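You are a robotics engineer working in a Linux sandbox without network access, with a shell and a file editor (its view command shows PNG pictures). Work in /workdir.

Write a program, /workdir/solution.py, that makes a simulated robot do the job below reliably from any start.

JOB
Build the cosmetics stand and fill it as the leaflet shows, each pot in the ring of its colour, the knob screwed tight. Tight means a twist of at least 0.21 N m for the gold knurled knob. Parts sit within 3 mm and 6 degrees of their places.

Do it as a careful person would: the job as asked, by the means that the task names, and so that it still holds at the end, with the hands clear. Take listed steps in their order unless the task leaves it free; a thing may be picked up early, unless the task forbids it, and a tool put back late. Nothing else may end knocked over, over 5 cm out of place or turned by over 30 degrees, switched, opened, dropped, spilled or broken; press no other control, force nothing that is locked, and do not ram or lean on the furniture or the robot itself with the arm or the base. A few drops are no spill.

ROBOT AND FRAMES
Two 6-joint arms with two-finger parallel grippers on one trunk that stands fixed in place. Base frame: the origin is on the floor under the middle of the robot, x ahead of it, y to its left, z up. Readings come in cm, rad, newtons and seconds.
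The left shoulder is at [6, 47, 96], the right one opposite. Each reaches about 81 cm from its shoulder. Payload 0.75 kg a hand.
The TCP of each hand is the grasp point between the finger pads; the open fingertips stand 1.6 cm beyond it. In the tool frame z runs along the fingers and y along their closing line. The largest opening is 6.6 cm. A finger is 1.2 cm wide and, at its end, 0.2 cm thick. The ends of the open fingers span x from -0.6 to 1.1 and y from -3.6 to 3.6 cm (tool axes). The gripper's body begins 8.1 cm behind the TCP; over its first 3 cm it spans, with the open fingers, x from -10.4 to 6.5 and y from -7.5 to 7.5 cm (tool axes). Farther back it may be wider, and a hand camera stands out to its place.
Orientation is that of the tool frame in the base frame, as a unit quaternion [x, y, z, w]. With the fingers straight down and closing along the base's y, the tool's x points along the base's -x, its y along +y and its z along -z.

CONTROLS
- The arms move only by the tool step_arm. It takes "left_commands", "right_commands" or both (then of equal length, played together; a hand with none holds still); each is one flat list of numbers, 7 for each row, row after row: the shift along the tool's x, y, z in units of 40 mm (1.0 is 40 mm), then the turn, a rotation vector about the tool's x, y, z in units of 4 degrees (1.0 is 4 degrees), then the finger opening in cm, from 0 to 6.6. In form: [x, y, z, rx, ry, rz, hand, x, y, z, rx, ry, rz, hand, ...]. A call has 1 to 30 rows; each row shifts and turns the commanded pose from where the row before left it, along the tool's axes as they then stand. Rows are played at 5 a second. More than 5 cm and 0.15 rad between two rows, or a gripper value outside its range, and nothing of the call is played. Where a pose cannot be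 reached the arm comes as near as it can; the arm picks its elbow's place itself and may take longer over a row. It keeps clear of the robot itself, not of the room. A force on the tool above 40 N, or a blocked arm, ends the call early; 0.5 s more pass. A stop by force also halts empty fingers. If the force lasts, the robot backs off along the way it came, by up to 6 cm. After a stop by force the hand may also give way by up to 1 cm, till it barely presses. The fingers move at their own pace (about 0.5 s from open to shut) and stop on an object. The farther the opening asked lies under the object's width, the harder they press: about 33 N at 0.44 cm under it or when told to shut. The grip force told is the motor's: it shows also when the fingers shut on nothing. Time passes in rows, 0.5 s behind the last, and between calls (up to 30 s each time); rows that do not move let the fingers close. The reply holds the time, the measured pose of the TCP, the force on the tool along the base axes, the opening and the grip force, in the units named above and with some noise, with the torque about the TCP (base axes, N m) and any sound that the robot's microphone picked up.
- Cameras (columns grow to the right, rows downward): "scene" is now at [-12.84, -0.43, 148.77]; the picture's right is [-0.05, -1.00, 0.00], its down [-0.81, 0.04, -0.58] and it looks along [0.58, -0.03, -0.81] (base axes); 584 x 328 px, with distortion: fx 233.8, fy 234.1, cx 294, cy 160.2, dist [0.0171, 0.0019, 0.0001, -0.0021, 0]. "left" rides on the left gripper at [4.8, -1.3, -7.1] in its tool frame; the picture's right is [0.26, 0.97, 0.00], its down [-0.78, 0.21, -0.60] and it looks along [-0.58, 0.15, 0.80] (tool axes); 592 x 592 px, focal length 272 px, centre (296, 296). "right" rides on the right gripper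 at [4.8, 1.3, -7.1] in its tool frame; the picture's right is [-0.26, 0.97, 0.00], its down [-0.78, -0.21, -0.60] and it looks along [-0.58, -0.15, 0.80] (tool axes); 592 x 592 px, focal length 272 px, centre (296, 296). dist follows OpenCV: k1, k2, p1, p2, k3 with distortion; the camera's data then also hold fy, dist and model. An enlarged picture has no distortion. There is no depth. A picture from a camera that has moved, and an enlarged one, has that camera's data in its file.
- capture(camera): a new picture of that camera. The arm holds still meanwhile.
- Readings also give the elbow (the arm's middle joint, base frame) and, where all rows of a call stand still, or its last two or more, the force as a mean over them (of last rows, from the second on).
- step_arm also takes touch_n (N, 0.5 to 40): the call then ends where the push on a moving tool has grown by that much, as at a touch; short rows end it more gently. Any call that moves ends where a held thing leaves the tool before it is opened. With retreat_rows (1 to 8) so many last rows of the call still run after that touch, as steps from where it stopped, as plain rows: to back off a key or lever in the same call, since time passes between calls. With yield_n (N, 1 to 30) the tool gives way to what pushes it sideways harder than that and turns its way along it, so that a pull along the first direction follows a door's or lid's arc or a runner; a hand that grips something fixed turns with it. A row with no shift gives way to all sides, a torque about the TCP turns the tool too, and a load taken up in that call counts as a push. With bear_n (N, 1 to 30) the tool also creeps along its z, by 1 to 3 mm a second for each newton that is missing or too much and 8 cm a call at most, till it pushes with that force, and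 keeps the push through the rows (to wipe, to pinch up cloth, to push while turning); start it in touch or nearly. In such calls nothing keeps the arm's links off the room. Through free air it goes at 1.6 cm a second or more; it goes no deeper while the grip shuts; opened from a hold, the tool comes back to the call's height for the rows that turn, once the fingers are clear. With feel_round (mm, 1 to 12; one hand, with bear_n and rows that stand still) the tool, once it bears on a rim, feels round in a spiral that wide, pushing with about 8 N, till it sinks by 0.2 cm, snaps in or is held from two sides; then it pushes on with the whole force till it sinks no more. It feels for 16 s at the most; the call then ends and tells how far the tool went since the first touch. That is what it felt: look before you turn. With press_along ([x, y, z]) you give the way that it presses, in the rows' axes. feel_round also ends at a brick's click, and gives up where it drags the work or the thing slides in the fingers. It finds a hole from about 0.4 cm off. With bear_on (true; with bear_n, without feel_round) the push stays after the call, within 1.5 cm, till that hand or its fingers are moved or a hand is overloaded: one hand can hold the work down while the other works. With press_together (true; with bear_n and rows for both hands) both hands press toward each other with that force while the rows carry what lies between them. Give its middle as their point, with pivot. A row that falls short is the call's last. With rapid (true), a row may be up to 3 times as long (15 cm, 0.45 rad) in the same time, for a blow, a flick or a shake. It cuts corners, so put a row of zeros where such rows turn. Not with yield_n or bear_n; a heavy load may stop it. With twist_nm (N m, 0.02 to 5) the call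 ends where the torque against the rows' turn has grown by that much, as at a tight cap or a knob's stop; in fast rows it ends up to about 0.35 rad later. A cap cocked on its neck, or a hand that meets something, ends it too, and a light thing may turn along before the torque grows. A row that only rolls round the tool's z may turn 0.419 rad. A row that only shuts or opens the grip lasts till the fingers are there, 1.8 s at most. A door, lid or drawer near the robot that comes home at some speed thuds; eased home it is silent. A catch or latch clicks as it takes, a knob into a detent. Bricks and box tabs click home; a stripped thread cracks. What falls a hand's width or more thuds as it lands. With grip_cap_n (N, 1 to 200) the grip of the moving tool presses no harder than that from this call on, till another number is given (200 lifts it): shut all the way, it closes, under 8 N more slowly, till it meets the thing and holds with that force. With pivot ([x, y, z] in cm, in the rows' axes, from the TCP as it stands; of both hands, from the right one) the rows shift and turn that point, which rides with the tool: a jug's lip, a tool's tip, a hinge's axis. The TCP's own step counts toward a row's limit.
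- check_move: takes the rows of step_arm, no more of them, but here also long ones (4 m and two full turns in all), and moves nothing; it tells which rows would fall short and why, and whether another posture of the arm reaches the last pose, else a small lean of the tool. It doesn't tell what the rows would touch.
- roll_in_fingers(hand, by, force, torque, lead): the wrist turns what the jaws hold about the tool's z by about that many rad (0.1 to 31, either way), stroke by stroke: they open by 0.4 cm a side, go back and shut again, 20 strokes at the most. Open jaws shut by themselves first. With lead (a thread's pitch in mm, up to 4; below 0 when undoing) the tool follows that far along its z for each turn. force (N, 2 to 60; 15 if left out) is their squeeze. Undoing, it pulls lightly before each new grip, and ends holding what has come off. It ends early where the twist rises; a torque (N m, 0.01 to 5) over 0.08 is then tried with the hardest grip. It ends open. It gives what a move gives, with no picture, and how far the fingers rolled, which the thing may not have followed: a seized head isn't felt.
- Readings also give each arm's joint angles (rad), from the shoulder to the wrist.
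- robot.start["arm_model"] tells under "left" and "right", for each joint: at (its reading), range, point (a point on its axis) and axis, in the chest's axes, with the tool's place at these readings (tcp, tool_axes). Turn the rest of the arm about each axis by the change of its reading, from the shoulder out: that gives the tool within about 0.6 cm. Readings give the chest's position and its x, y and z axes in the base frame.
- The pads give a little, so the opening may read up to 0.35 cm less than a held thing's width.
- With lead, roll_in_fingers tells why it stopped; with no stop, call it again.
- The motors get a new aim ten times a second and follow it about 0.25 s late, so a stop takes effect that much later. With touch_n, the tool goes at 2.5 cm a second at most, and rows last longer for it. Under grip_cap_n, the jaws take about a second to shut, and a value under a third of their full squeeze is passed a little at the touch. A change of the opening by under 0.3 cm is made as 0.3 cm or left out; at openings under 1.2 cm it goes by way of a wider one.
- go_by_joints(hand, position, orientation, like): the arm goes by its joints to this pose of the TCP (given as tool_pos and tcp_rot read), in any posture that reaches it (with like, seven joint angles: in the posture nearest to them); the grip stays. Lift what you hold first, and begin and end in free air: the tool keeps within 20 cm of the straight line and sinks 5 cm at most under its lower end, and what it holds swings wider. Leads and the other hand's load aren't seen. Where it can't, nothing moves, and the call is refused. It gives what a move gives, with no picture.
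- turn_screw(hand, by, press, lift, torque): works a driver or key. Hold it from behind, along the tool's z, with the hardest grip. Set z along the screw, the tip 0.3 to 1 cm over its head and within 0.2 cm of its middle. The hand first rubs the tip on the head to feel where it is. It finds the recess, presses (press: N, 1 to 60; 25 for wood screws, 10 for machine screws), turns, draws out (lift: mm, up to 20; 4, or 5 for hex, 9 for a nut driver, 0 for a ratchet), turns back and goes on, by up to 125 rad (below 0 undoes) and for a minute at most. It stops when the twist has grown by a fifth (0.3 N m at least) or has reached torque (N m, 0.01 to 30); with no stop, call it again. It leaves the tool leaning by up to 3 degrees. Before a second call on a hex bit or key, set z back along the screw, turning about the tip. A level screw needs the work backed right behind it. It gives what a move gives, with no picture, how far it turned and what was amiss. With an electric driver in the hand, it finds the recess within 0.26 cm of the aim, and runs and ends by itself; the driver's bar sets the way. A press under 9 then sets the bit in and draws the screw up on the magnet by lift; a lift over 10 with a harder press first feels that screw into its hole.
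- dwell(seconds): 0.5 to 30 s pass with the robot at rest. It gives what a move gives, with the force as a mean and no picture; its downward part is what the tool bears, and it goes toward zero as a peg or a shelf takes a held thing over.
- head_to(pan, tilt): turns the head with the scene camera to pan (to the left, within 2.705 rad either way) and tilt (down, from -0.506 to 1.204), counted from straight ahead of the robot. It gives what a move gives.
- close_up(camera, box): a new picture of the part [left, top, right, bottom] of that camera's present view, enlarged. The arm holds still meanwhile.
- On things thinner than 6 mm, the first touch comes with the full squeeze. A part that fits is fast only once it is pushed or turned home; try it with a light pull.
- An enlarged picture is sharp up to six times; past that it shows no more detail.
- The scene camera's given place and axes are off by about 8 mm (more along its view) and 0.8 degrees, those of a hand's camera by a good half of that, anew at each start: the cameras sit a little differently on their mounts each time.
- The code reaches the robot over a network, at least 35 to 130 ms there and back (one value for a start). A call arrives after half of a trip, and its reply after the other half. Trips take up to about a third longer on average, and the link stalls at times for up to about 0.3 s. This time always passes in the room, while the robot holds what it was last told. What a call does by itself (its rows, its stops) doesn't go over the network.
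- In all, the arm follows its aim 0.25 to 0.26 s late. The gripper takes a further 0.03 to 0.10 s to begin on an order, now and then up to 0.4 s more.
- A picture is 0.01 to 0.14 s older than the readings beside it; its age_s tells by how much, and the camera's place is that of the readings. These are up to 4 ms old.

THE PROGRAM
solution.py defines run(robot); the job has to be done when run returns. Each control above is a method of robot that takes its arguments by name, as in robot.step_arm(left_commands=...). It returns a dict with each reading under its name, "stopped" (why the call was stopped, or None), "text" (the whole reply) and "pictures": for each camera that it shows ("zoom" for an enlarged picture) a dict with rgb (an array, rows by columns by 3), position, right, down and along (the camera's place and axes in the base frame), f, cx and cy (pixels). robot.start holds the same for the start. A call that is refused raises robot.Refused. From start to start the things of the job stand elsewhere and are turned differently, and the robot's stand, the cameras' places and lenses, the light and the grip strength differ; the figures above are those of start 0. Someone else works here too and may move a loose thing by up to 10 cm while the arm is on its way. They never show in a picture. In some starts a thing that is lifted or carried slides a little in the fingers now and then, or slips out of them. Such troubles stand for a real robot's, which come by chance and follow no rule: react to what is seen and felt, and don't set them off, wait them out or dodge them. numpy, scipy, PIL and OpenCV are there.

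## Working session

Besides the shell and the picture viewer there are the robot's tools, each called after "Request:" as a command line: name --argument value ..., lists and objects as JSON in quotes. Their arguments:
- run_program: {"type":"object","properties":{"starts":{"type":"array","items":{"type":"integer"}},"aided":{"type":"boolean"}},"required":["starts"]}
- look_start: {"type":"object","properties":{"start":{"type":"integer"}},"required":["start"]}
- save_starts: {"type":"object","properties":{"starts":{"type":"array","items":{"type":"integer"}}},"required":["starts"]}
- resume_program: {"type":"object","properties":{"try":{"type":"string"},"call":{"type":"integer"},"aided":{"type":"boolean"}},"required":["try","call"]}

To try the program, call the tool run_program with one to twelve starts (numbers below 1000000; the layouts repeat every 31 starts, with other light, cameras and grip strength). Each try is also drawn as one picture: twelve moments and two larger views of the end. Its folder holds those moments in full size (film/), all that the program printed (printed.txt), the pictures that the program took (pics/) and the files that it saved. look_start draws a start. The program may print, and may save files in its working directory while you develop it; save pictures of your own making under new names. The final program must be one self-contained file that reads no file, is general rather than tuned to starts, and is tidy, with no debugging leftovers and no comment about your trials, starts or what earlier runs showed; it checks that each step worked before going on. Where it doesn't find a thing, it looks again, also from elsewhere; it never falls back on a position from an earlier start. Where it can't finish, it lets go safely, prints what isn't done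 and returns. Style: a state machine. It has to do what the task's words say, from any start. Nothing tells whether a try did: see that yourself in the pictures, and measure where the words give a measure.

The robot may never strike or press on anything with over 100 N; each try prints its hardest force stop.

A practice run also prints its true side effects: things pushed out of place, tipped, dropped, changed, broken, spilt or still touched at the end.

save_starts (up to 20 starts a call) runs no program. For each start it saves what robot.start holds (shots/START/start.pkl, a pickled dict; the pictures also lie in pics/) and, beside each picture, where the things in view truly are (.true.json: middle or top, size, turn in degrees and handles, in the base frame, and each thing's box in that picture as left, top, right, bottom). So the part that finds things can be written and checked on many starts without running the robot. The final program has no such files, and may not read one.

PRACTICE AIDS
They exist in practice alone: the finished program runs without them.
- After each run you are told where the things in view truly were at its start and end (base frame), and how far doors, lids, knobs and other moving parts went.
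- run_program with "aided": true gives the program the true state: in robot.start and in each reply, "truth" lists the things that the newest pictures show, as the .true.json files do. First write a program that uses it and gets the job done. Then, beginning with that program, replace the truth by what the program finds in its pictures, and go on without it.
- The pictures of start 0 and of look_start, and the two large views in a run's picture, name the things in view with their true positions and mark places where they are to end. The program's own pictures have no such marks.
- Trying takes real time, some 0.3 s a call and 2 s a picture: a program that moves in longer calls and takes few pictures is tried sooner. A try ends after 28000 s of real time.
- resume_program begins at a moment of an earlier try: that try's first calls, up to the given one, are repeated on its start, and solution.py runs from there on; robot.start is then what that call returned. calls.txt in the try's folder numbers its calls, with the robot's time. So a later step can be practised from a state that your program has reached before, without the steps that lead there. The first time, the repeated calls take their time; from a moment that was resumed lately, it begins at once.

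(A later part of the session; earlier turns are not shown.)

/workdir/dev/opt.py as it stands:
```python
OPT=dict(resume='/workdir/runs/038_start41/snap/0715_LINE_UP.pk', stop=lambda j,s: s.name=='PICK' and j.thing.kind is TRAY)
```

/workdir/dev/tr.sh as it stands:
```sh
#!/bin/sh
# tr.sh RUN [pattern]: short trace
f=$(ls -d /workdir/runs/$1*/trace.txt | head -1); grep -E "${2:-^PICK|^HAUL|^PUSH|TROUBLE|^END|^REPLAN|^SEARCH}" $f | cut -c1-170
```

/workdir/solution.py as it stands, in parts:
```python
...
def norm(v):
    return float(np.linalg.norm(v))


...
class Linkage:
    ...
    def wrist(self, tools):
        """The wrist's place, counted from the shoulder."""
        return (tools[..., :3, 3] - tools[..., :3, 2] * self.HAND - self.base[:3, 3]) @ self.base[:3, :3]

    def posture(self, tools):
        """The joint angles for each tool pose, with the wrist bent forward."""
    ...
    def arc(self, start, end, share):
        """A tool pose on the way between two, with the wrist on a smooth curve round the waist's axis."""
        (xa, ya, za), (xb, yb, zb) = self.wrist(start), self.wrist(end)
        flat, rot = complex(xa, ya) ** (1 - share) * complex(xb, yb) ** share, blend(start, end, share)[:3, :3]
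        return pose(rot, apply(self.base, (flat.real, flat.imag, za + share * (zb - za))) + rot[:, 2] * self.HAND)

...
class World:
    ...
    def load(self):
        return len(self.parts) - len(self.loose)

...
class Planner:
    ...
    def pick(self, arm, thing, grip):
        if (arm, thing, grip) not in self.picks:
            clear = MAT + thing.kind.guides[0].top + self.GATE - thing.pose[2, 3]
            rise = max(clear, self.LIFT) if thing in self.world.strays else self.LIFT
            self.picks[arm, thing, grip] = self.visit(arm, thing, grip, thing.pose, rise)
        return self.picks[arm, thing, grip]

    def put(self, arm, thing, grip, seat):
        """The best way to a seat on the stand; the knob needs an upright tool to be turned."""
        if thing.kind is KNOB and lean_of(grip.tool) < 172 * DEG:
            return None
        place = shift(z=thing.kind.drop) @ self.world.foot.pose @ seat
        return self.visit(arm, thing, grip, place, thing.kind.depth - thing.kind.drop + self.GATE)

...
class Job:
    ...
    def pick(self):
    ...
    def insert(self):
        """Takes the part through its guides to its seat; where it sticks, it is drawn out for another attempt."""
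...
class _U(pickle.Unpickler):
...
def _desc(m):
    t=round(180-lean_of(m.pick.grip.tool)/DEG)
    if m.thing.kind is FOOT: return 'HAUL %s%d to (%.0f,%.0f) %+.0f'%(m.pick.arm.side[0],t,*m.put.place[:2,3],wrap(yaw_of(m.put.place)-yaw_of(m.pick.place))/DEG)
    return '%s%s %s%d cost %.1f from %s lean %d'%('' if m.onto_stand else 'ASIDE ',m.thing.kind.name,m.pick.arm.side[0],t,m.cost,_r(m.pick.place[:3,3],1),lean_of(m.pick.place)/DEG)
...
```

```bash
cd /workdir; cat src/d_vision.py; cat src/g_cal.py; cat dev/ed.py; cat dev/stat.py
```

```text
# ------------------------------------------------------------------ pictures

def camera_pose(picture):
    axes = np.array([picture["right"], picture["down"], picture["along"]]).T
    return pose(Rotation.from_matrix(axes).as_matrix(), picture["position"])


def stitched(tiles):
    """One picture out of enlarged ones that were taken from the same place."""
    f = np.mean([t["f"] for t in tiles])
    centres = [np.array([t["cx"], t["cy"]]) for t in tiles]
    low = np.min([-c / t["f"] for t, c in zip(tiles, centres)], 0)
    high = np.max([(t["rgb"].shape[1::-1] - c) / t["f"] for t, c in zip(tiles, centres)], 0)
    size = ((high - low) * f).astype(int)
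    rgb = np.zeros((size[1], size[0], 3), np.uint8)
    for t, c in zip(tiles, centres):
        scale = f / t["f"]
        warp = np.c_[np.eye(2) * scale, (0.5 - c) * scale - low * f - 0.5]
        cv2.warpAffine(np.asarray(t["rgb"], np.uint8), warp, size.tolist(), rgb, cv2.INTER_LINEAR, cv2.BORDER_TRANSPARENT)
    return dict(tiles[0], rgb=rgb, f=f, cx=-low[0] * f, cy=-low[1] * f)


class View:
    """One picture without distortion, and the pose of its camera (z along the view)."""

    BINS = 8

    def __init__(self, picture):
        self.f, self.centre = picture["f"], np.array([picture["cx"], picture["cy"]]) - 0.5
        self.rgb = np.ascontiguousarray(picture["rgb"], np.uint8)
        self.pose = camera_pose(picture)
        self.size = np.array(self.rgb.shape[1::-1])
        tone = (np.arange(256, dtype=np.float32) / 255 + 0.01) ** 0.65 * 255
        self.tone = cv2.GaussianBlur(tone[self.rgb], (0, 0), 0.9)
        gx = cv2.Sobel(self.tone, cv2.CV_32F, 1, 0) / 8
        gy = cv2.Sobel(self.tone, cv2.CV_32F, 0, 1) / 8
        xx, yy, xy = (gx * gx).sum(2), (gy * gy).sum(2), (gx * gy).sum(2)
        self.slope = np.sqrt((xx + yy + np.hypot(xx - yy, 2 * xy)) / 2)
        self.facing = np.arctan2(2 * xy, xx - yy) / 2
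        self.grain = float(np.clip(np.percentile(self.slope[::3, ::3], 35), 0.5, 3.0))
        self._gaps = None

    @property
    def eye(self):
        return self.pose[:3, 3]

    def project(self, points):
        """Pixels and depths of points."""
        local = (np.asarray(points, float) - self.eye) @ self.pose[:3, :3]
        depth = np.maximum(local[..., 2:], 1e-3)
        return self.centre + self.f * local[..., :2] / depth, depth[..., 0]

    def shows(self, pixels, border=2):
        return ((pixels >= border) & (pixels <= self.size - 1 - border)).all(-1)

    def ground(self, pixels, height):
        """Where the rays through these pixels meet a level plane."""
        flat = (np.asarray(pixels, float) - self.centre) / self.f
        rays = np.concatenate([flat, np.ones_like(flat[..., :1])], -1) @ self.pose[:3, :3].T
        return self.eye + rays * (height - self.eye[2]) / rays[..., 2:]

    def sample(self, image, points):
        """The values of an image of this view where it shows a table of points; 0 outside it."""
        at = self.project(points)[0].clip(-9999, 9999).astype(np.float32)
        return cv2.remap(image, at[..., 0], at[..., 1], cv2.INTER_LINEAR)

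    def gaps(self):
        """For each edge direction, every pixel's distance from the next edge of that direction."""
        if self._gaps is None:
            rows, cols = np.indices(self.slope.shape, np.float32)
            dx, dy = np.cos(self.facing), np.sin(self.facing)
            ridge = self.slope > 2.2 * self.grain + 0.6
            for s in (1, -1):
                ridge &= self.slope >= cv2.remap(self.slope, cols + s * dx, rows + s * dy, cv2.INTER_LINEAR)
            _, labels, stats, _ = cv2.connectedComponentsWithStats(ridge.astype(np.uint8))
            ridge &= stats[labels, cv2.CC_STAT_AREA] >= 6
            maps = []
            for b in range(self.BINS):
                alike = np.abs(wrap(self.facing - b * np.pi / self.BINS, np.pi)) < 0.33
                maps.append(cv2.distanceTransform((~(ridge & alike)).astype(np.uint8), cv2.DIST_L2, 3))
            self._gaps = np.minimum(maps, 200)
        return self._gaps

    def crossings(self, pixels, normals, reach):
        """Edges met along each normal: their offsets in pixels and their weights (0 where there is none)."""
        steps = np.arange(-reach - 2, reach + 3)
        tangents = normals[:, ::-1] * (1, -1)
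        profile = 0
        for along in (-1.5, 0, 1.5):
            at = ((pixels + along * tangents)[:, None] + steps[:, None] * normals[:, None]).astype(np.float32)
            profile = profile + cv2.remap(self.tone, at[..., 0], at[..., 1], cv2.INTER_LINEAR,
                                          borderMode=cv2.BORDER_REPLICATE) / 3
        slope = np.linalg.norm(profile[:, 2:] - profile[:, :-2], axis=2) / 2
        before, here, after = slope[:, :-2], slope[:, 1:-1], slope[:, 2:]
        peak = (here >= before) & (here > after) & (here > 1.5 * self.grain + 0.4)
        offsets = steps[2:-2] + np.clip((after - before) / (2 * (2 * here - before - after) + 1e-6), -0.5, 0.5)
        return offsets, np.where(peak, here ** 2 / (here ** 2 + (3 * self.grain + 1) ** 2), 0)


def hidden(points, eye, bodies, skin):
    """Which points the bodies (shapes with their poses) hide from eye."""
    out = np.zeros(len(points), bool)
    if len(points):
        middle = points.mean(0)
        ray, size = middle - eye, np.linalg.norm(points - middle, axis=1).max()
        for shape, place in bodies:
            to_body = apply(place, shape.bounds.mean(0)) - eye
            aside = norm(to_body - ray * min(max(to_body @ ray / (ray @ ray), 0), 1))
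            if aside < size + norm(shape.bounds[1] - shape.bounds[0]) / 2:
                back = inverse(place)
                out[~out] = shape.hides(apply(back, points[~out]), apply(back, eye), skin)
    return out


def visible_edges(view, bodies, others, spacing):
    """Points and tangents of the edges of bodies that the view can show, some spacing pixels apart."""
    found = []
    for shape, place in bodies:
        rows = shape.edges(apply(inverse(place), view.eye))
        points, tangents = apply(place, rows[:, :3]), rows[:, 3:] @ place[:3, :3].T
        pixels, depth = view.project(points)
        length = np.linalg.norm(view.project(points + tangents * Shape.PITCH)[0] - pixels, axis=1)
        keep = view.shows(pixels) & (depth > 1) & ((np.arange(len(rows)) * 0.618034) % 1 < length / spacing)
        found.append(np.c_[points, tangents][keep])
    found = np.concatenate(found)
    for group, skin in ((bodies, Shape.SKIN), (others, -0.05)):
        found = found[~hidden(found[:, :3], view.eye, group, skin)]
    return found[:, :3], found[:, 3:]


def image_motion(view, points, tangents, about):
    """Pixels, edge normals, and how the pixels move with a step of the body (see nudged)."""
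    pixels, depth = view.project(points)
    flat = (pixels - view.centre) / view.f
    axes = view.pose[:3, :3].T
    by_shift = (axes[:2] - flat[..., None] * axes[2]) * (view.f / depth)[:, None, None]
    along = (by_shift * tangents[:, None]).sum(2)
    normals = along[:, ::-1] * (1, -1) / (np.linalg.norm(along, axis=1, keepdims=True) + 1e-9)
    return pixels, normals, np.concatenate([by_shift, np.cross((points - about)[:, None], by_shift)], 2)


def spread(place=0.0, height=None, lean=0.0, yaw=None):
    """A square root of the covariance of a step: cm sideways and upward, degrees of lean and yaw."""
    height, yaw = place if height is None else height, lean if yaw is None else yaw
    return np.diag([place, place, height, lean * DEG, lean * DEG, yaw * DEG])


@dataclass
class Fit:
    pose: np.ndarray
    match: float          # share of the visible edges that the pictures show
    count: int            # number of edge points that could be seen
    doubt: np.ndarray     # standard error of the step at the body's middle


def best_of(fits):
    return max(fits, key=lambda fit: fit.match)


class Fitter:
    """Finds the pose of rigidly joined shapes from their edges in some views."""

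    def __init__(self, views, bodies, others=(), middle=(0, 0, 0)):
        self.views, self.bodies, self.others, self.middle = views, bodies, list(others), middle
        self.rng = np.random.default_rng(0)

    def edges(self, view, place, spacing):
        return visible_edges(view, [(s, place @ m) for s, m in self.bodies], self.others, spacing)

    def search(self, guess, root, keep):
        """The best few poses near a guess, by annealed sampling."""
        about = apply(guess, self.middle)
        tables = []
        for view in self.views:
            points, tangents = self.edges(view, guess, 5)
            pick = self.rng.permutation(len(points))[:260 // len(self.views)]
            if len(pick) > 5:
                pixels, normals, motion = image_motion(view, points[pick], tangents[pick], about)
                bins = np.round(np.arctan2(normals[:, 1], normals[:, 0]) / np.pi * View.BINS).astype(int)
                tables.append((view, pixels, (motion @ root).astype(np.float32), bins % View.BINS))
        if not tables:
            return [guess]
        size = root.shape[1]
        cloud = self.rng.normal(size=(2500, size)).astype(np.float32)
        stiff = sum(np.einsum("nij,nik->jk", m, m) / len(m) for _, _, m, _ in tables) / len(tables)
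        blur = np.sqrt(np.trace(stiff)) / 4
        for _ in range(9):
            blur = max(blur, 1.2)
            score = -0.004 * (cloud ** 2).sum(1)
            for view, pixels, motion, bins in tables:
                at = np.rint(pixels[..., None] + motion @ cloud.T).astype(int)
                gap = view.gaps()[bins[:, None], at[:, 1].clip(0, view.size[1] - 1),
                                  at[:, 0].clip(0, view.size[0] - 1)]
                score += (1 / (1 + (gap / blur) ** 2)).mean(0) / len(tables)
            cloud = cloud[np.argsort(-score)[:70]]
            if blur <= 1.2:
                break
            scatter = np.linalg.cholesky(np.linalg.inv(stiff / (1.3 * blur) ** 2 + 4 * np.eye(size)))
            noise = self.rng.normal(size=(1050, size)) @ scatter.T
            cloud = np.r_[cloud, np.tile(cloud, (15, 1)) + noise].astype(np.float32)
            blur *= 0.62
        best = []
        for c in cloud:
            if len(best) < keep and all((c - b) @ stiff @ (c - b) > 9 for b in best):
                best.append(c)
        return [nudged(guess, root @ b, about) for b in best]

    def refine(self, place, guess, root, widths=(5.0, 3.0, 1.8, 1.0)):
        """Robust least squares on the edge offsets, with the guess and its spread as a prior."""
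        about = apply(guess, self.middle)
        z = np.linalg.lstsq(root, step_between(guess, place, about), rcond=None)[0]
        match, count, system = 0.0, 0, np.eye(len(z))
        for width in widths:
            place = nudged(guess, root @ z, about)
            reach, rows, offsets, weights = int(2 * width + 2), [], [], []
            for view in self.views:
                points, tangents = self.edges(view, place, 5)
                if len(points):
                    pixels, normals, motion = image_motion(view, points, tangents, apply(place, self.middle))
                    o, w = view.crossings(pixels, normals, reach)
                    rows.append((motion * normals[..., None]).sum(1) @ root)
                    offsets.append(o)
                    weights.append(w)
            if not rows:
                break
            rows, offsets, weights = np.concatenate(rows), np.concatenate(offsets), np.concatenate(weights)
            index, change = np.arange(len(rows)), np.zeros(len(z))
            for _ in range(5):
                miss = offsets - (rows @ change)[:, None]
                pull = weights / (1 + (miss / width) ** 2) ** 2
                best = pull.argmax(1)
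                w = pull[index, best] / (2.5 * width) ** 2
                system = rows.T @ (rows * w[:, None]) + np.eye(len(z))
                change = np.linalg.solve(system, rows.T @ (w * offsets[index, best]) - z)
            z = z + change
            miss = offsets - (rows @ change)[:, None]
            match, count = float((np.sqrt(weights) * np.exp(-(miss / 1.5) ** 4)).max(1).mean()), len(rows)
        doubt = np.sqrt(np.diag(root @ np.linalg.solve(system, root.T)))
        return Fit(nudged(guess, root @ z, about), match, count, doubt)

    def find(self, guess, root, keep=3):
        return best_of(self.refine(p, guess, root) for p in self.search(guess, root, keep))


# ------------------------------------------------------------------ calibration

class Calibration:
    """Finds from views of the stand's foot how an arm differs from its readings.

    The unknowns are the offsets of the six joints, the seat of the camera and the seat of the shoulder.
    """

    SPREAD = np.r_[np.array([1.5, 1, 1, 3, 3, 3]) * DEG, [0.5] * 3, [0.5 * DEG] * 3, [1.0] * 3, [0.7 * DEG] * 3]
    NOISE = np.r_[[0.02] * 3, [0.05 * DEG] * 3]
    MIDDLE = UP * 2

    def __init__(self, arm, foot):
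        self.arm, self.foot, self.sightings, self.errors = arm, foot, [], np.zeros(18)

    def camera(self, read_joints, errors):
        tool = nudged(self.arm.read.tool(read_joints + errors[:6]), errors[12:], self.arm.read.base[:3, 3])
        return tool @ pose(rot_of(errors[9:12]), errors[6:9]) @ self.arm.mount

    def viewpoints(self, is_free, count):
        """Free postures whose views of the foot together tell the most."""
        arm, rng, middle, options = self.arm, np.random.default_rng(0), apply(self.foot, self.MIDDLE), []
        for _ in range(8000):
            ray = -rot_z(rng.uniform(0, 2 * np.pi)) @ rot_y(rng.uniform(0.1, 1.0))[:, 2]
            turn = turn_onto(UP, ray) @ rot_z(rng.uniform(0, 2 * np.pi)) @ rot_y(rng.uniform(0, 0.4))
            camera = pose(turn @ rot_z(rng.uniform(0, 2 * np.pi)), middle - ray * rng.uniform(27, 44))
            tool = camera @ inverse(arm.mount)
            q = arm.posture(tool)
            if arm.reaches(tool, 2.0) and np.abs(q[[3, 5]]).max() < 2 and is_free(q):
                effects = np.array([step_between(camera, self.camera(q, e / 100), middle) * 100 / self.NOISE
                                    for e in np.diag(self.SPREAD)])
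                options.append((q, effects @ effects.T))
            if len(options) == 120:
                break
        known, chosen = np.eye(18), []
        while options and len(chosen) < count:
            q, gain = options.pop(np.argmax([np.linalg.slogdet(known + gain)[1] for _, gain in options]))
            known = known + gain
            chosen.append(q)
        return chosen

    def misses(self, errors):
        return np.array([step_between(self.foot, self.camera(q, errors) @ seen, apply(self.foot, self.MIDDLE))
                         for q, seen in self.sightings]) / self.NOISE

    def add(self, view, foot):
        """Takes in the foot's pose as the arm's latest view gave it, and puts the arm right."""
        self.sightings.append((self.arm.read.posture(self.arm.read_pose), inverse(view.pose) @ foot))
        self.errors = errors = least_squares(lambda e: np.r_[self.misses(e).ravel(), e / self.SPREAD], self.errors,
                                             x_scale=self.SPREAD, loss="soft_l1", f_scale=1.5).x
        self.arm.offsets, self.arm.mount_error = errors[:6], pose(rot_of(errors[9:12]), errors[6:9])
        self.arm.base = nudged(self.arm.read.base, errors[12:], self.arm.read.base[:3, 3])

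    def agreeing(self):
        """The number of views that the result explains."""
        return int((np.abs(self.misses(self.errors)).max(1) < 6).sum()) if self.sightings else 0
def sub(f,a,b,n=1):
    f=f if f.startswith('/') else '/workdir/src/'+f
    s=open(f).read(); assert a in s,(f,a); open(f,'w').write(s.replace(a,b) if n==0 else s.replace(a,b,n))
def between(f,a,b,new):
    f=f if f.startswith('/') else '/workdir/src/'+f
    s=open(f).read(); i=s.index(a); j=s.index(b,i) if b else len(s); open(f,'w').write(s[:i]+new+s[j:])
"""per move summary: stat.py RUNPREFIX [kind regex]"""
import sys,glob,re
pat=sys.argv[2] if len(sys.argv)>2 else '.'
for f in sorted(glob.glob('/workdir/runs/%s*/trace.txt'%sys.argv[1])):
    L=open(f).read().split('\n'); moves=[]; cur=None
    for l in L:
        if re.match('(PICK|HAUL|PUSH) ',l): cur=[l]; moves.append(cur)
        elif cur is not None: cur.append(l)
    out=[]
    for m in moves:
        h=m[0].split(); name=' '.join(h[4:7]).split(' cost')[0].split(' to')[0]
        if not re.search(pat,m[0]): continue
        n=lambda p:sum(bool(re.search(p,l)) for l in m)
        Fs=[max(abs(float(x)) for x in re.search(r'F \[(.*?)\]',l).group(1).split(',')[2:]) for l in m if 'glide' in l and 'rel goal' in l and float(re.search(r'glide c\d+ \[(.*?)\]',l).group(1).split(',')[2])<0]
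        flags=''.join('%s%d'%(k,v) for k,v in (('L',n('^LINE_UP')),('I',n('^INSERT')),('f',n(' feel ')),('R',n('^REPLAN')),('T',n('TROUBLE'))) if v>{'L':1,'I':2 if re.search('div|col|tray',name) else 1}.get(k,0))
        F=max(Fs or [0])
        if flags or F>9 or len(sys.argv)>3: out.append('%s[%s] %s F%.0f'%(name.replace(' pot','').replace(' ',':'),h[1],flags,F))
    print(f.split('/')[-2],len(moves),'|',' | '.join(out))
```

```bash
cd /workdir; dev/tr.sh 041 '^PICK|^HAUL|^PUSH|TROUBLE|^END|^REPLAN|^SEARCH|steer' | head -70; for r in 038_start33 038_start34 038_start35 038_start40 038_start41 038_start46; do echo $r; dev/tr.sh $r '^HAUL|^PUSH|steer|TROUBLE' | cut -c1-150 | head -24; done
```

```text
HAUL c763 t1129 real130 HAUL r58 to (50,-0) +90
   steer c774 miss [3.24, 2.31, -0.73] [62.4, 4.4, 39.8] dq [-0.089, 0.001, 0.016, 0.113, -0.306, -0.267] F [-2.0, -4.0, -4.0]
  TROUBLE the right arm stopped: stopped in row 10 (right hand): the force on the tool passed its limit at 40 N (the readings are from after the stop); the commanded pose
HAUL c787 t1162 real179 HAUL r58 to (53,-1) +75
   steer c800 miss [1.6, 1.11, 0.03] [57.6, 4.5, 36.0] dq [-0.048, -0.0, -0.002, 0.076, -0.146, -0.143] F [1.0, -1.0, -2.0]
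  TROUBLE the right arm stopped: stopped in row 7 (right hand): the force on the tool passed its limit at 40 N (the readings are from after the stop); the commanded pose 
HAUL c813 t1202 real235 HAUL r45 to (53,-2) +60
   steer c823 miss [0.42, 0.03, -0.7] [0.1, 0.3, -0.7] dq [-0.248, -0.001, 0.044, 1.151, -0.045, -1.781] F [23.0, 18.0, -8.0]
PICK c835 t1240 real279 divider r40 cost 2.5 from [65.2, -15.1, 75.0] lean 0
PUSH c875 t1296 real391 HAUL r40 to (54,1) +0
HAUL c897 t1328 real428 HAUL l45 to (54,1) +72
   steer c907 miss [2.03, -1.3, 0.51] [42.1, 1.2, 40.5] dq [-0.065, -0.003, -0.004, 0.17, -0.176, -0.341] F [-8.0, 6.0, -2.0]
  TROUBLE the left arm stopped: stopped in row 8 (left hand): the held thing left the tool; the commanded pose is now the measured one
HAUL c921 t1360 real469 HAUL l45 to (54,0) +59
   steer c931 miss [0.1, -0.07, -1.82] [-0.1, 1.2, -0.3] dq [-0.261, -0.007, 0.078, 1.157, -0.098, -1.766] F [19.0, -23.0, -11.0]
HAUL c943 t1396 real507 HAUL l45 to (54,0) +30
   steer c954 miss [0.37, -0.28, -0.75] [-0.2, 0.1, -0.8] dq [-0.146, -0.005, 0.058, 0.753, -0.102, -1.091] F [21.0, -22.0, -11.0]
PICK c966 t1427 real545 divider r40 cost 2.2 from [65.3, -11.0, 75.0] lean 0
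  TROUBLE the stand is not where it was
REPLAN c1025 t1514 real691 
REPLAN c1052 t1572 real804 
  TROUBLE the divider does not go in
REPLAN c1092 t1641 real922 
PICK c1110 t1662 real955 divider r50 cost 5.8 from [65.5, -11.1, 74.9] lean 0
  TROUBLE the stand is not where it was
REPLAN c1141 t1705 real1008 
PICK c1171 t1755 real1108 tray l42 cost 5.6 from [73.3, 36.9, 74.9] lean 7
END c1171 t1755 real1108
038_start33
HAUL c71 t93 real100 HAUL l30 to (37,3) +0
   steer c84 miss [0.42, -0.11, -1.14] [-0.3, 1.3, -0.1] dq [-0.224, -0.312, 0.559, 0.153, -0.239, -0.285] F [10.0, -14.0, -5.0]
HAUL c465 t630 real843 HAUL l30 to (36,3) -150
   steer c479 miss [0.31, 0.19, -0.32] [0.1, 1.0, -0.2] dq [0.376, -0.0, 0.008, -1.02, -0.007, 3.088] F [-8.0, 6.0, -10.0]
  TROUBLE the dish is not well in the hand
PUSH c971 t1316 real1933 HAUL r40 to (37,10) +0
038_start34
HAUL c71 t107 real110 HAUL l30 to (38,1) +0
   steer c82 miss [-0.02, 0.27, 1.61] [0.3, -1.3, -0.3] dq [-0.072, 0.051, -0.109, 0.038, -0.007, -0.089] F [-6.0, 10.0, -6.0]
  TROUBLE the stand is not where it was
HAUL c274 t364 real460 HAUL r15 to (37,1) -60
   steer c287 miss [0.12, 0.1, -0.31] [0.1, 0.8, 0.2] dq [0.133, -0.0, 0.009, -0.3, -0.043, 1.226] F [0.0, -2.0, -8.0]
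HAUL c429 t570 real732 HAUL r30 to (36,2) +120
   steer c441 miss [0.27, -0.36, -1.74] [-0.4, 1.9, 0.0] dq [-0.322, -0.004, 0.056, 0.974, -0.062, -2.576] F [4.0, 6.0, -12.0]
HAUL c453 t609 real793 HAUL l30 to (36,2) +30
   steer c464 miss [0.29, -0.24, 0.23] [0.3, 0.1, -0.3] dq [-0.114, -0.018, 0.037, 0.41, -0.005, -0.84] F [10.0, -18.0, -8.0]
  TROUBLE the dish is not well in the hand
PUSH c896 t1165 real1589 HAUL r40 to (36,7) +0
  TROUBLE the hand has left the knob's middle
038_start35
HAUL c71 t95 real103 HAUL l30 to (42,1) +0
   steer c82 miss [0.19, -0.33, 0.39] [-0.0, -0.2, -0.0] dq [-0.164, -0.119, 0.193, 0.106, -0.119, -0.205] F [13.0, -17.0, -3.0]
HAUL c192 t258 real329 HAUL r30 to (39,-2) +0
   steer c203 miss [-0.0, 0.24, -0.1] [-0.1, 0.1, -0.2] dq [0.033, -0.175, 0.304, -0.029, -0.174, 0.048] F [11.0, 18.0, -5.0]
HAUL c288 t381 real497 HAUL l30 to (40,-2) -60
   steer c299 miss [0.27, -0.15, -0.71] [-0.4, 0.6, 0.3] dq [0.207, -0.017, 0.061, -0.68, -0.148, 1.512] F [14.0, -19.0, -8.0]
HAUL c460 t609 real834 HAUL r30 to (40,-3) +120
   steer c472 miss [0.27, -0.15, -0.43] [0.7, 1.3, -0.9] dq [-0.325, -0.004, 0.02, 0.952, -0.018, -2.563] F [-2.0, -1.0, -6.0]
HAUL c485 t652 real892 HAUL l30 to (40,-3) +30
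   steer c495 miss [0.17, -0.35, -0.62] [0.3, 0.7, 0.1] dq [-0.103, -0.002, 0.032, 0.373, -0.061, -0.781] F [9.0, -14.0, -10.0]
  TROUBLE the tray does not go in
PUSH c1065 t1429 real2239 HAUL l40 to (40,-13) +0
  TROUBLE the knob is not to be seen on the post
  TROUBLE the knob is not to be seen on the post
  TROUBLE the knob is not to be seen on the post
  TROUBLE the knob is not to be seen on the post
  TROUBLE the knob is not to be seen on the post
  TROUBLE the knob is not to be seen on the post
  TROUBLE the knob is not to be seen on the post
  TROUBLE the knob is not to be seen on the post
  TROUBLE the knob is not to be seen on the post
  TROUBLE the knob is not to be seen on the post
  TROUBLE the knob is not to be seen on the post
038_start40
HAUL c69 t89 real99 HAUL l30 to (41,7) +0
   steer c80 miss [0.05, 0.18, 0.9] [-0.2, -0.5, -0.3] dq [-0.127, -0.002, -0.014, 0.099, -0.032, -0.187] F [-3.0, 4.0, -8.0]
HAUL c166 t218 real274 HAUL l30 to (34,1) +0
   steer c177 miss [0.13, -0.15, 0.46] [0.4, -0.4, 0.0] dq [-0.221, -0.059, 0.088, 0.136, -0.087, -0.284] F [9.0, -16.0, -5.0]
HAUL c288 t384 real498 HAUL r30 to (34,-0) -60
   steer c299 miss [0.04, 0.25, -0.18] [-0.6, 0.5, 1.0] dq [0.204, -0.022, 0.055, -0.697, -0.08, 1.559] F [9.0, 18.0, -8.0]
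HAUL c424 t583 real762 HAUL l15 to (34,0) -90
   steer c436 miss [0.3, -0.08, -0.43] [-0.2, 0.6, 0.2] dq [0.144, 0.002, 0.009, -0.388, -0.022, 1.785] F [8.0, -12.0, -4.0]
PUSH c501 t693 real921 HAUL r30 to (34,7) +0
038_start41
HAUL c70 t101 real109 HAUL l45 to (55,-0) +0
   steer c81 miss [0.18, 0.09, 0.92] [0.2, -0.0, -0.1] dq [-0.098, 0.0, -0.017, 0.099, -0.026, -0.149] F [3.0, -2.0, -3.0]
HAUL c221 t301 real356 HAUL l45 to (48,-2) +0
   steer c232 miss [6.22, 0.92, -3.34] [-0.3, 5.1, -0.3] dq [-0.027, -0.002, 0.09, 0.041, -0.038, -0.06] F [-15.0, 14.0, -8.0]
  TROUBLE the left arm stopped: stopped in row 5 (left hand): the force on the tool passed its limit at 40 N (the readings are from after the stop); t
HAUL c246 t332 real400 HAUL l58 to (48,-2) +0
   steer c258 miss [6.52, 0.67, -0.19] [1.5, 5.6, -1.0] dq [-0.0, -0.002, 0.006, 0.005, 0.003, 0.002] F [-7.0, 5.0, -3.0]
  TROUBLE the left arm stopped: stopped in row 3 (left hand): the force on the tool passed its limit at 40 N (the readings are from after the stop); t
HAUL c271 t371 real457 HAUL r45 to (48,-2) +0
   steer c282 miss [5.36, 0.23, -2.71] [0.5, 4.8, 0.1] dq [0.011, -0.006, 0.088, -0.023, -0.052, 0.029] F [-13.0, -12.0, -7.0]
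  TROUBLE the right arm stopped: stopped in row 4 (right hand): the force on the tool passed its limit at 40 N (the readings are from after the stop);
HAUL c297 t407 real505 HAUL r45 to (48,-2) +0
   steer c309 miss [0.41, 0.05, 0.85] [0.1, -0.7, 0.0] dq [0.078, -0.177, 0.301, -0.087, -0.196, 0.121] F [15.0, 16.0, -4.0]
HAUL c482 t728 real971 HAUL l45 to (49,-1) -90
   steer c495 miss [0.43, 0.17, -2.13] [0.0, 1.5, -0.6] dq [0.393, -0.0, 0.07, -1.412, -0.073, 2.371] F [15.0, -12.0, -13.0]
  TROUBLE the divider does not go in
  TROUBLE the divider does not go in
  TROUBLE the divider is not in its place
HAUL c812 t1191 real1916 HAUL r45 to (51,-4) +90
   steer c826 miss [0.52, -0.32, -0.71] [0.4, 1.1, -0.9] dq [-0.429, -0.003, 0.036, 1.418, -0.035, -2.426] F [7.0, 5.0, -10.0]
  TROUBLE the hand does not get to the divider
  TROUBLE the hand does not get to the divider
  TROUBLE there is no way to move the divider
  TROUBLE there is no way to move the divider
038_start46
HAUL c70 t105 real111 HAUL l30 to (37,6) +0
   steer c81 miss [-0.14, 0.2, 1.24] [0.4, -1.1, 0.2] dq [-0.057, -0.001, -0.021, 0.035, -0.037, -0.074] F [-6.0, 9.0, -7.0]
HAUL c168 t279 real405 HAUL r30 to (35,1) +0
   steer c178 miss [0.32, 0.27, -0.07] [0.1, 0.4, 0.1] dq [-0.018, -0.176, 0.301, 0.007, -0.155, -0.019] F [11.0, 18.0, -4.0]
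HAUL c230 t365 real530 HAUL r30 to (35,1) -30
   steer c240 miss [0.18, 0.31, 0.59] [-0.4, -0.3, 0.3] dq [0.113, -0.027, 0.04, -0.397, -0.067, 0.809] F [10.0, 17.0, -8.0]
HAUL c392 t582 real821 HAUL l30 to (35,2) -30
   steer c403 miss [0.23, -0.17, -0.13] [-0.1, 0.1, 0.3] dq [0.114, -0.016, 0.039, -0.413, -0.062, 0.83] F [10.0, -17.0, -8.0]
HAUL c504 t722 real1044 HAUL r30 to (35,2) +120
   steer c516 miss [0.55, -0.08, -1.01] [0.0, 1.7, -0.4] dq [-0.334, 0.001, 0.026, 0.971, -0.042, -2.608] F [9.0, 10.0, -8.0]
HAUL c529 t762 real1107 HAUL l30 to (36,1) +30
   steer c540 miss [-0.01, -0.46, -0.24] [0.1, 0.4, -0.4] dq [-0.117, -0.003, 0.025, 0.41, -0.053, -0.836] F [8.0, -12.0, -11.0]
PUSH c947 t1266 real1932 HAUL r40 to (32,8) +0
```

```bash
cd /workdir; cat dev/q5.py; cat > dev/q9.py <<'E'
"""joint paths of hauls: q9.py RUN..."""
import sys,glob,os,re
sys.path.insert(0,'/workdir')
import solution as S, numpy as np
from solution import *
for run in sys.argv[1:]:
  for d in sorted(glob.glob('/workdir/runs/%s*'%run)):
    L=open(d+'/trace.txt').read().split('\n')
    for f in sorted(glob.glob(d+'/snap/*_HAUL.pk')):
        u=S._U(open(f,'rb')); u.robot=None
        try: j=u.load()
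        except Exception as e: print(f,e); continue
        m=j['move']; a=m.pick.arm
        path=np.array([a.arc(m.pick.above,m.put.above,s) for s in np.linspace(0,1,21)]); q=a.posture(path)
        n=int(os.path.basename(f)[:4]); i=[k for k,l in enumerate(L) if l.startswith('HAUL c%d '%n)][0]
        k=i+1
        while k<len(L) and not re.match('SURVEY|RECOVER',L[k]): k+=1
        bad=[l for l in L[i:k] if 'TROUBLE' in l]
        print(os.path.basename(d)[4:],n,S._desc(m),'load',j['world'].load,'q4',q[[0,-1],4].round(2),'min',q[:,4].min().round(2),'q3',q[[0,-1],3].round(2),'span',np.linalg.norm(a.wrist(path),axis=-1).max().round(1),bad[0][10:110] if bad else '')
E
python3 dev/q9.py 041 038
```

```text
import vf
from core import *
import glob,sys
d=vf.loadsnap(glob.glob(vf.rundir(sys.argv[1])+'/snap/'+sys.argv[2]+'*')[0]); W=d['world']; m=d['move']; a=m.pick.arm
for name,v in (('pick',m.pick),('put',m.put)):
  for dz in (0,0.8):
    q=a.posture(shift(z=dz)@v.tool); balls=a.bulk(q,v.opening); best=[]
    for k,(sh,pl) in enumerate(W.solids([m.thing])):
        dd=sh.distance(apply(inverse(pl),balls[:,:3]))-balls[:,3]; i=dd.argmin()
        nm=[x.name for x in vf._KINDS if x.shape is sh]
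        best.append((round(dd[i],2),nm[:1],apply(inverse(a.tool(q)),balls[i,:3]).round(1).tolist(),apply(inverse(pl),balls[i,:3]).round(1).tolist()))
    print(name,dz,q.round(2),round(norm(a.wrist(v.tool)),1),sorted(best,key=lambda b:b[0])[:3])
print(W.foot.pose[:3,3].round(1))
start41 763 HAUL r58 to (50,-0) +90 load 7 q4 [0.99 0.95] min 0.32 q3 [-1.05  1.07] span 55.2 the right arm stopped: stopped in row 10 (right hand): the force on the tool passed its limit at 40 
start41 787 HAUL r58 to (53,-1) +75 load 7 q4 [0.84 0.82] min 0.3 q3 [-1.04  1.05] span 54.8 the right arm stopped: stopped in row 7 (right hand): the force on the tool passed its limit at 40 N
start41 813 HAUL r45 to (53,-2) +60 load 7 q4 [0.85 0.88] min 0.66 q3 [-0.58  0.61] span 55.6 
start41 897 HAUL l45 to (54,1) +72 load 8 q4 [0.94 0.98] min 0.67 q3 [-0.66  0.67] span 56.0 the left arm stopped: stopped in row 8 (left hand): the held thing left the tool; the commanded pose
start41 921 HAUL l45 to (54,0) +59 load 8 q4 [0.86 0.83] min 0.64 q3 [-0.61  0.59] span 55.9 
start41 943 HAUL l45 to (54,0) +30 load 8 q4 [0.65 0.66] min 0.59 q3 [-0.39  0.39] span 54.4 
start33 71 HAUL l30 to (37,3) +0 load 0 q4 [1.02 0.82] min 0.82 q3 [-0.02  0.13] span 56.5 
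start33 465 HAUL l30 to (36,3) -150 load 7 q4 [1.45 1.47] min 0.96 q3 [ 0.52 -0.53] span 55.8 
start34 71 HAUL l30 to (38,1) +0 load 0 q4 [0.76 0.81] min 0.76 q3 [-0.    0.05] span 48.9 
start34 274 HAUL r15 to (37,1) -60 load 4 q4 [1.33 1.3 ] min 1.27 q3 [ 0.16 -0.14] span 55.9 
start34 429 HAUL r30 to (36,2) +120 load 7 q4 [1.3  1.31] min 0.95 q3 [-0.51  0.5 ] span 55.4 
start34 453 HAUL l30 to (36,2) +30 load 7 q4 [0.77 0.84] min 0.76 q3 [-0.12  0.32] span 47.9 
start35 71 HAUL l30 to (42,1) +0 load 0 q4 [0.89 0.83] min 0.83 q3 [-0.05  0.05] span 52.4 
start35 192 HAUL r30 to (39,-2) +0 load 2 q4 [0.93 0.83] min 0.83 q3 [-0.   -0.02] span 53.8 
start35 288 HAUL l30 to (40,-2) -60 load 4 q4 [0.99 0.93] min 0.84 q3 [ 0.4  -0.33] span 51.5 
start35 460 HAUL r30 to (40,-3) +120 load 7 q4 [1.29 1.34] min 0.96 q3 [-0.5   0.51] span 55.7 
start35 485 HAUL l30 to (40,-3) +30 load 7 q4 [0.87 0.87] min 0.84 q3 [-0.21  0.2 ] span 51.7 
start40 69 HAUL l30 to (41,7) +0 load 0 q4 [0.76 0.78] min 0.76 q3 [-0.03  0.06] span 46.9 
start40 166 HAUL l30 to (34,1) +0 load 1 q4 [0.8  0.78] min 0.78 q3 [-0.1   0.05] span 48.1 
start40 288 HAUL r30 to (34,-0) -60 load 4 q4 [0.93 0.93] min 0.8 q3 [ 0.37 -0.39] span 50.2 
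start40 424 HAUL l15 to (34,0) -90 load 7 q4 [1.3  1.32] min 1.22 q3 [ 0.19 -0.21] span 54.4 
start41 70 HAUL l45 to (55,-0) +0 load 0 q4 [0.64 0.65] min 0.64 q3 [-0.15 -0.03] span 55.2 
start41 221 HAUL l45 to (48,-2) +0 load 2 q4 [0.67 0.54] min 0.54 q3 [-0.03  0.14] span 55.7 the left arm stopped: stopped in row 5 (left hand): the force on the tool passed its limit at 40 N (
start41 246 HAUL l58 to (48,-2) +0 load 2 q4 [0.47 0.33] min 0.33 q3 [-0.89 -1.01] span 52.5 the left arm stopped: stopped in row 3 (left hand): the force on the tool passed its limit at 40 N (
start41 271 HAUL r45 to (48,-2) +0 load 2 q4 [0.63 0.51] min 0.51 q3 [ 0.04 -0.07] span 54.8 the right arm stopped: stopped in row 4 (right hand): the force on the tool passed its limit at 40 N
start41 297 HAUL r45 to (48,-2) +0 load 2 q4 [0.64 0.55] min 0.55 q3 [ 0.01 -0.1 ] span 54.0 
start41 482 HAUL l45 to (49,-1) -90 load 4 q4 [1.09 1.07] min 0.68 q3 [ 0.73 -0.73] span 55.9 
start41 812 HAUL r45 to (51,-4) +90 load 6 q4 [1.1  1.09] min 0.68 q3 [-0.73  0.74] span 56.0 
start46 70 HAUL l30 to (37,6) +0 load 0 q4 [0.75 0.77] min 0.75 q3 [-0.03  0.01] span 46.4 
start46 168 HAUL r30 to (35,1) +0 load 2 q4 [0.92 0.82] min 0.82 q3 [-0.01 -0.  ] span 53.5 
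start46 230 HAUL r30 to (35,1) -30 load 3 q4 [0.86 0.86] min 0.83 q3 [ 0.21 -0.21] span 49.9 
start46 392 HAUL l30 to (35,2) -30 load 5 q4 [0.81 0.81] min 0.78 q3 [ 0.23 -0.21] span 48.8 
start46 504 HAUL r30 to (35,2) +120 load 7 q4 [1.3 1.3] min 0.94 q3 [-0.51  0.51] span 55.0 
start46 529 HAUL l30 to (36,1) +30 load 7 q4 [0.82 0.82] min 0.78 q3 [-0.21  0.23] span 49.3 
```

```bash
cd /workdir; for r in 038_start33 038_start34 038_start35 038_start40 038_start41 038_start46 041_start41; do echo $r $(grep -E 'fit[0-9]+ foot' runs/$r/trace.txt | sed -E 's/.*foot (m[0-9.]+|FAILED).*/\1/' | sort | head -12 | tr '\n' ' '); done; grep -B12 -A3 'stand is not where' runs/038_start34/trace.txt | cut -c1-150
```

```text
038_start33 m0.00 m0.00 m0.60 m0.62 m0.63 m0.66 m0.67 m0.68 m0.69 m0.72 m0.72 m0.72
038_start34 FAILED m0.00 m0.00 m0.00 m0.69 m0.69 m0.69 m0.70 m0.70 m0.70 m0.70 m0.70
038_start35 m0.63 m0.66 m0.66 m0.68 m0.68 m0.68 m0.69 m0.69 m0.69 m0.70 m0.70 m0.70
038_start40 m0.00 m0.00 m0.00 m0.64 m0.66 m0.67 m0.67 m0.67 m0.68 m0.69 m0.69 m0.71
038_start41 m0.55 m0.55 m0.56 m0.56 m0.56 m0.57 m0.57 m0.58 m0.58 m0.59 m0.59 m0.60
038_start46 m0.00 m0.00 m0.00 m0.00 m0.00 m0.61 m0.62 m0.66 m0.66 m0.66 m0.67 m0.67
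041_start41 FAILED FAILED m0.55 m0.55 m0.57 m0.57 m0.58 m0.58 m0.58 m0.59 m0.61 m0.62
   fit003 column m0.89 n406 moved [0.07, 0.06, -0.05] [0.3, 0.1, 0.1] doubt mm [0.34, 0.42, 0.27]
   settle True rounds 3 miss [0.02, -0.09, -0.08] [-0.0, -0.1, 0.2]
   glide c101 [-0.12, -0.01, -2.63] got [-0.24, -0.05, -2.73] F [-1.0, -3.0, 3.0] w 5.61 
   glide c102 [0.12, 0.04, -0.49] got [-0.11, -0.08, -0.67] F [-7.0, -10.0, 5.0] w 5.61 
   glide c103 [0.23, 0.12, -0.12] got [0.2, 0.25, -0.21] F [-8.0, -9.0, 5.0] w 5.61 
   grip 0.0 -> 3.87 32.8 tool moved [0.04, 0.05, -0.02]
   glide c105 [0.0, 0.0, 4.6] got [-0.03, -0.07, 3.35] F [7.0, 10.0, -8.0] w 3.87 rel goal [13.65, -4.06, 2.29] [0.8, -0.4, -39.6]
   glide c106 [0.0, 0.0, 1.25] got [-0.05, -0.08, 0.92] F [-0.0, 1.0, -8.0] w 3.87 rel goal [13.72, -3.93, 3.21] [1.4, -0.5, -39.6]
CARRY c106 t159 real168 
LINE_UP c108 t167 real177 
   fit004 column m0.88 n2119 moved [-0.07, -0.02, 0.1] [-0.2, -0.6, -0.7] doubt mm [0.11, 0.03, 0.07]
   fit005 foot FAILED moved [0.0, 0.0, 0.0] [0.0, 0.0, 0.0] doubt mm 
  TROUBLE the stand is not where it was
RECOVER c110 t167 real178 
   glide c113 [0.31, -0.11, 0.1] got [0.2, -0.04, -0.09] F [1.0, 4.0, 4.0] w 3.87 rel goal [-0.3, 0.14, 22.79] [0.3, -0.2, -0.8]
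SURVEY c113 t170 real182 
```

```bash
cd /workdir; grep -E 'fit[0-9]+ foot' runs/038_start41/trace.txt | awk '{print $1,$3,$4}' | tr '\n' ';' | cut -c1-2500; echo; grep -E 'foot FAILED' runs/041_start41/trace.txt; cat dev/vf.py | head -50
```

```text
fit001 m0.90 n535;fit002 m0.89 n521;fit005 m0.77 n66;fit007 m0.91 n80;fit009 m0.96 n68;fit011 m0.99 n82;fit013 m0.94 n809;fit014 m0.86 n2190;fit020 m0.83 n2142;fit022 m0.82 n2028;fit024 m0.82 n2039;fit026 m0.82 n2110;fit027 m0.82 n2420;fit033 m0.89 n622;fit034 m0.93 n86;fit035 m0.82 n515;fit036 m0.88 n211;fit037 m0.83 n346;fit040 m0.73 n1502;fit042 m0.64 n2169;fit080 m0.63 n1990;fit118 m0.60 n1992;fit156 m0.75 n1718;fit158 m0.66 n1933;fit196 m0.66 n1928;fit234 m0.65 n1945;fit272 m0.63 n1665;fit274 m0.66 n1686;fit279 m0.69 n2601;fit281 m0.56 n1762;fit283 m0.55 n1731;fit285 m0.66 n1522;fit286 m0.68 n2381;fit291 m0.67 n2198;fit293 m0.63 n1773;fit295 m0.65 n1494;fit296 m0.68 n2192;fit299 m0.89 n385;fit300 m0.92 n265;fit303 m0.66 n2208;fit305 m0.61 n1665;fit307 m0.60 n1473;fit309 m0.60 n1809;fit347 m0.67 n2026;fit349 m0.58 n1677;fit351 m0.57 n1496;fit352 m0.69 n2629;fit357 m0.65 n3230;fit360 m0.68 n3562;fit363 m0.70 n3568;fit366 m0.71 n3558;fit369 m0.64 n3509;fit372 m0.65 n2733;fit375 m0.60 n3045;fit378 m0.65 n2665;fit381 m0.62 n3086;fit384 m0.63 n2742;fit387 m0.59 n3186;fit390 m0.63 n2772;fit393 m0.59 n3019;fit396 m0.61 n3495;fit399 m0.63 n3488;fit402 m0.65 n3488;fit405 m0.67 n3362;fit408 m0.63 n2757;fit410 m0.64 n2973;fit415 m0.58 n3068;fit418 m0.57 n3334;fit421 m0.63 n3304;fit424 m0.67 n3312;fit427 m0.64 n3332;fit466 m0.69 n2356;fit469 m0.67 n3041;fit472 m0.64 n3054;fit475 m0.66 n3021;fit478 m0.61 n3213;fit481 m0.63 n3336;fit484 m0.68 n3244;fit523 m0.66 n2490;fit525 m0.61 n3555;fit528 m0.81 n343;fit529 m0.85 n295;fit534 m0.66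 n3159;fit537 m0.66 n3246;fit540 m0.65 n3228;fit543 m0.65 n3177;fit546 m0.70 n2357;fit548 m0.63 n3187;fit553 m0.56 n2405;fit556 m0.56 n2825;fit595 m0.55 n2808;fit598 m0.61 n2479;fit600 m0.63 n2871;

   fit090 foot FAILED moved [0.0, 0.0, 0.0] [0.0, 0.0, 0.0] doubt mm 
   fit134 foot FAILED moved [-0.0, -0.0, 0.0] [0.0, 0.0, 0.0] doubt mm 
"""vf.py RUN fit numbers... -> v/a.png overlays ('raw' flag: no overlay)"""
import sys,os,glob; sys.path.insert(0,'/workdir/dev')
import core; from core import *
exec(open('/workdir/dev/hooks.py').read().split('_log=open')[0])
def rundir(r): return glob.glob('/workdir/runs/%s*'%r)[0]
def loadfit(r,n):
    d=_U(open(rundir(r)+'/fits/%03d.pk'%n,'rb')).load(); vs=[]
    for png,f,c,P,tool in d['views']:
        v=view_of(cv2.imdecode(png,1),f,c,P); v.tool=tool; vs.append(v)
    d['views']=vs; d['screen']=(Shape(Linkage(1 if d['side']=='left' else -1,(0,0,96)).fingers(d['width'])),vs[0].tool); return d
def loadsnap(f):
    u=_U(open(f,'rb')); u.robot=None; return u.load()
import json
def loadpic(f):
    j=json.load(open(f[:-4]+'.json')); j['rgb']=cv2.imread(f)[...,::-1].copy(); return j
def overviews(r):
    fs=sorted(glob.glob(rundir(r)+'/pics/*_zoom.png'),key=lambda f:int(os.path.basename(f).split('_')[0])); out=[]; cur=[]
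    for f in fs:
        j=json.load(open(f[:-4]+'.json'))
        if j['position'][2]>140:
            cur.append(f)
            if len(cur)==6: out.append(cur); cur=[]
    return out
def overview(fs,corr):
    v=View(stitched([loadpic(f) for f in fs])); v.pose=corr@v.pose; return v
if __name__=='__main__':
    ims=[]; args=sys.argv[2:]; raw='raw' in args; last='z' in args; g=[float(a[1:]) for a in args if a[0]=='g']
    for n in map(int,[a for a in args if a.isdigit()]):
        d=loadfit(sys.argv[1],n)
        for v in d['views'][-1:] if last else d['views']:
            im=(255*(v.rgb/255.)**(g[0] if g else .6)).astype(np.uint8)
            if not raw: im=overlay(v,[(s,d['pose']@m) for s,m in d['bodies']],d['others']+[d['screen']],7,im=im)
            ims.append(label(im,'%d %s %.2f'%(n,d['name'],d['match'] or 0)))
    sheet(ims,'/workdir/v/a.png',3 if len(ims)>4 or len(ims)==3 else 2,w=520 if len(ims)>4 else None)
```

```bash
cd /workdir/dev; python3 vf.py 038_start41 283 418 ; 
```

```text
(no output)
```

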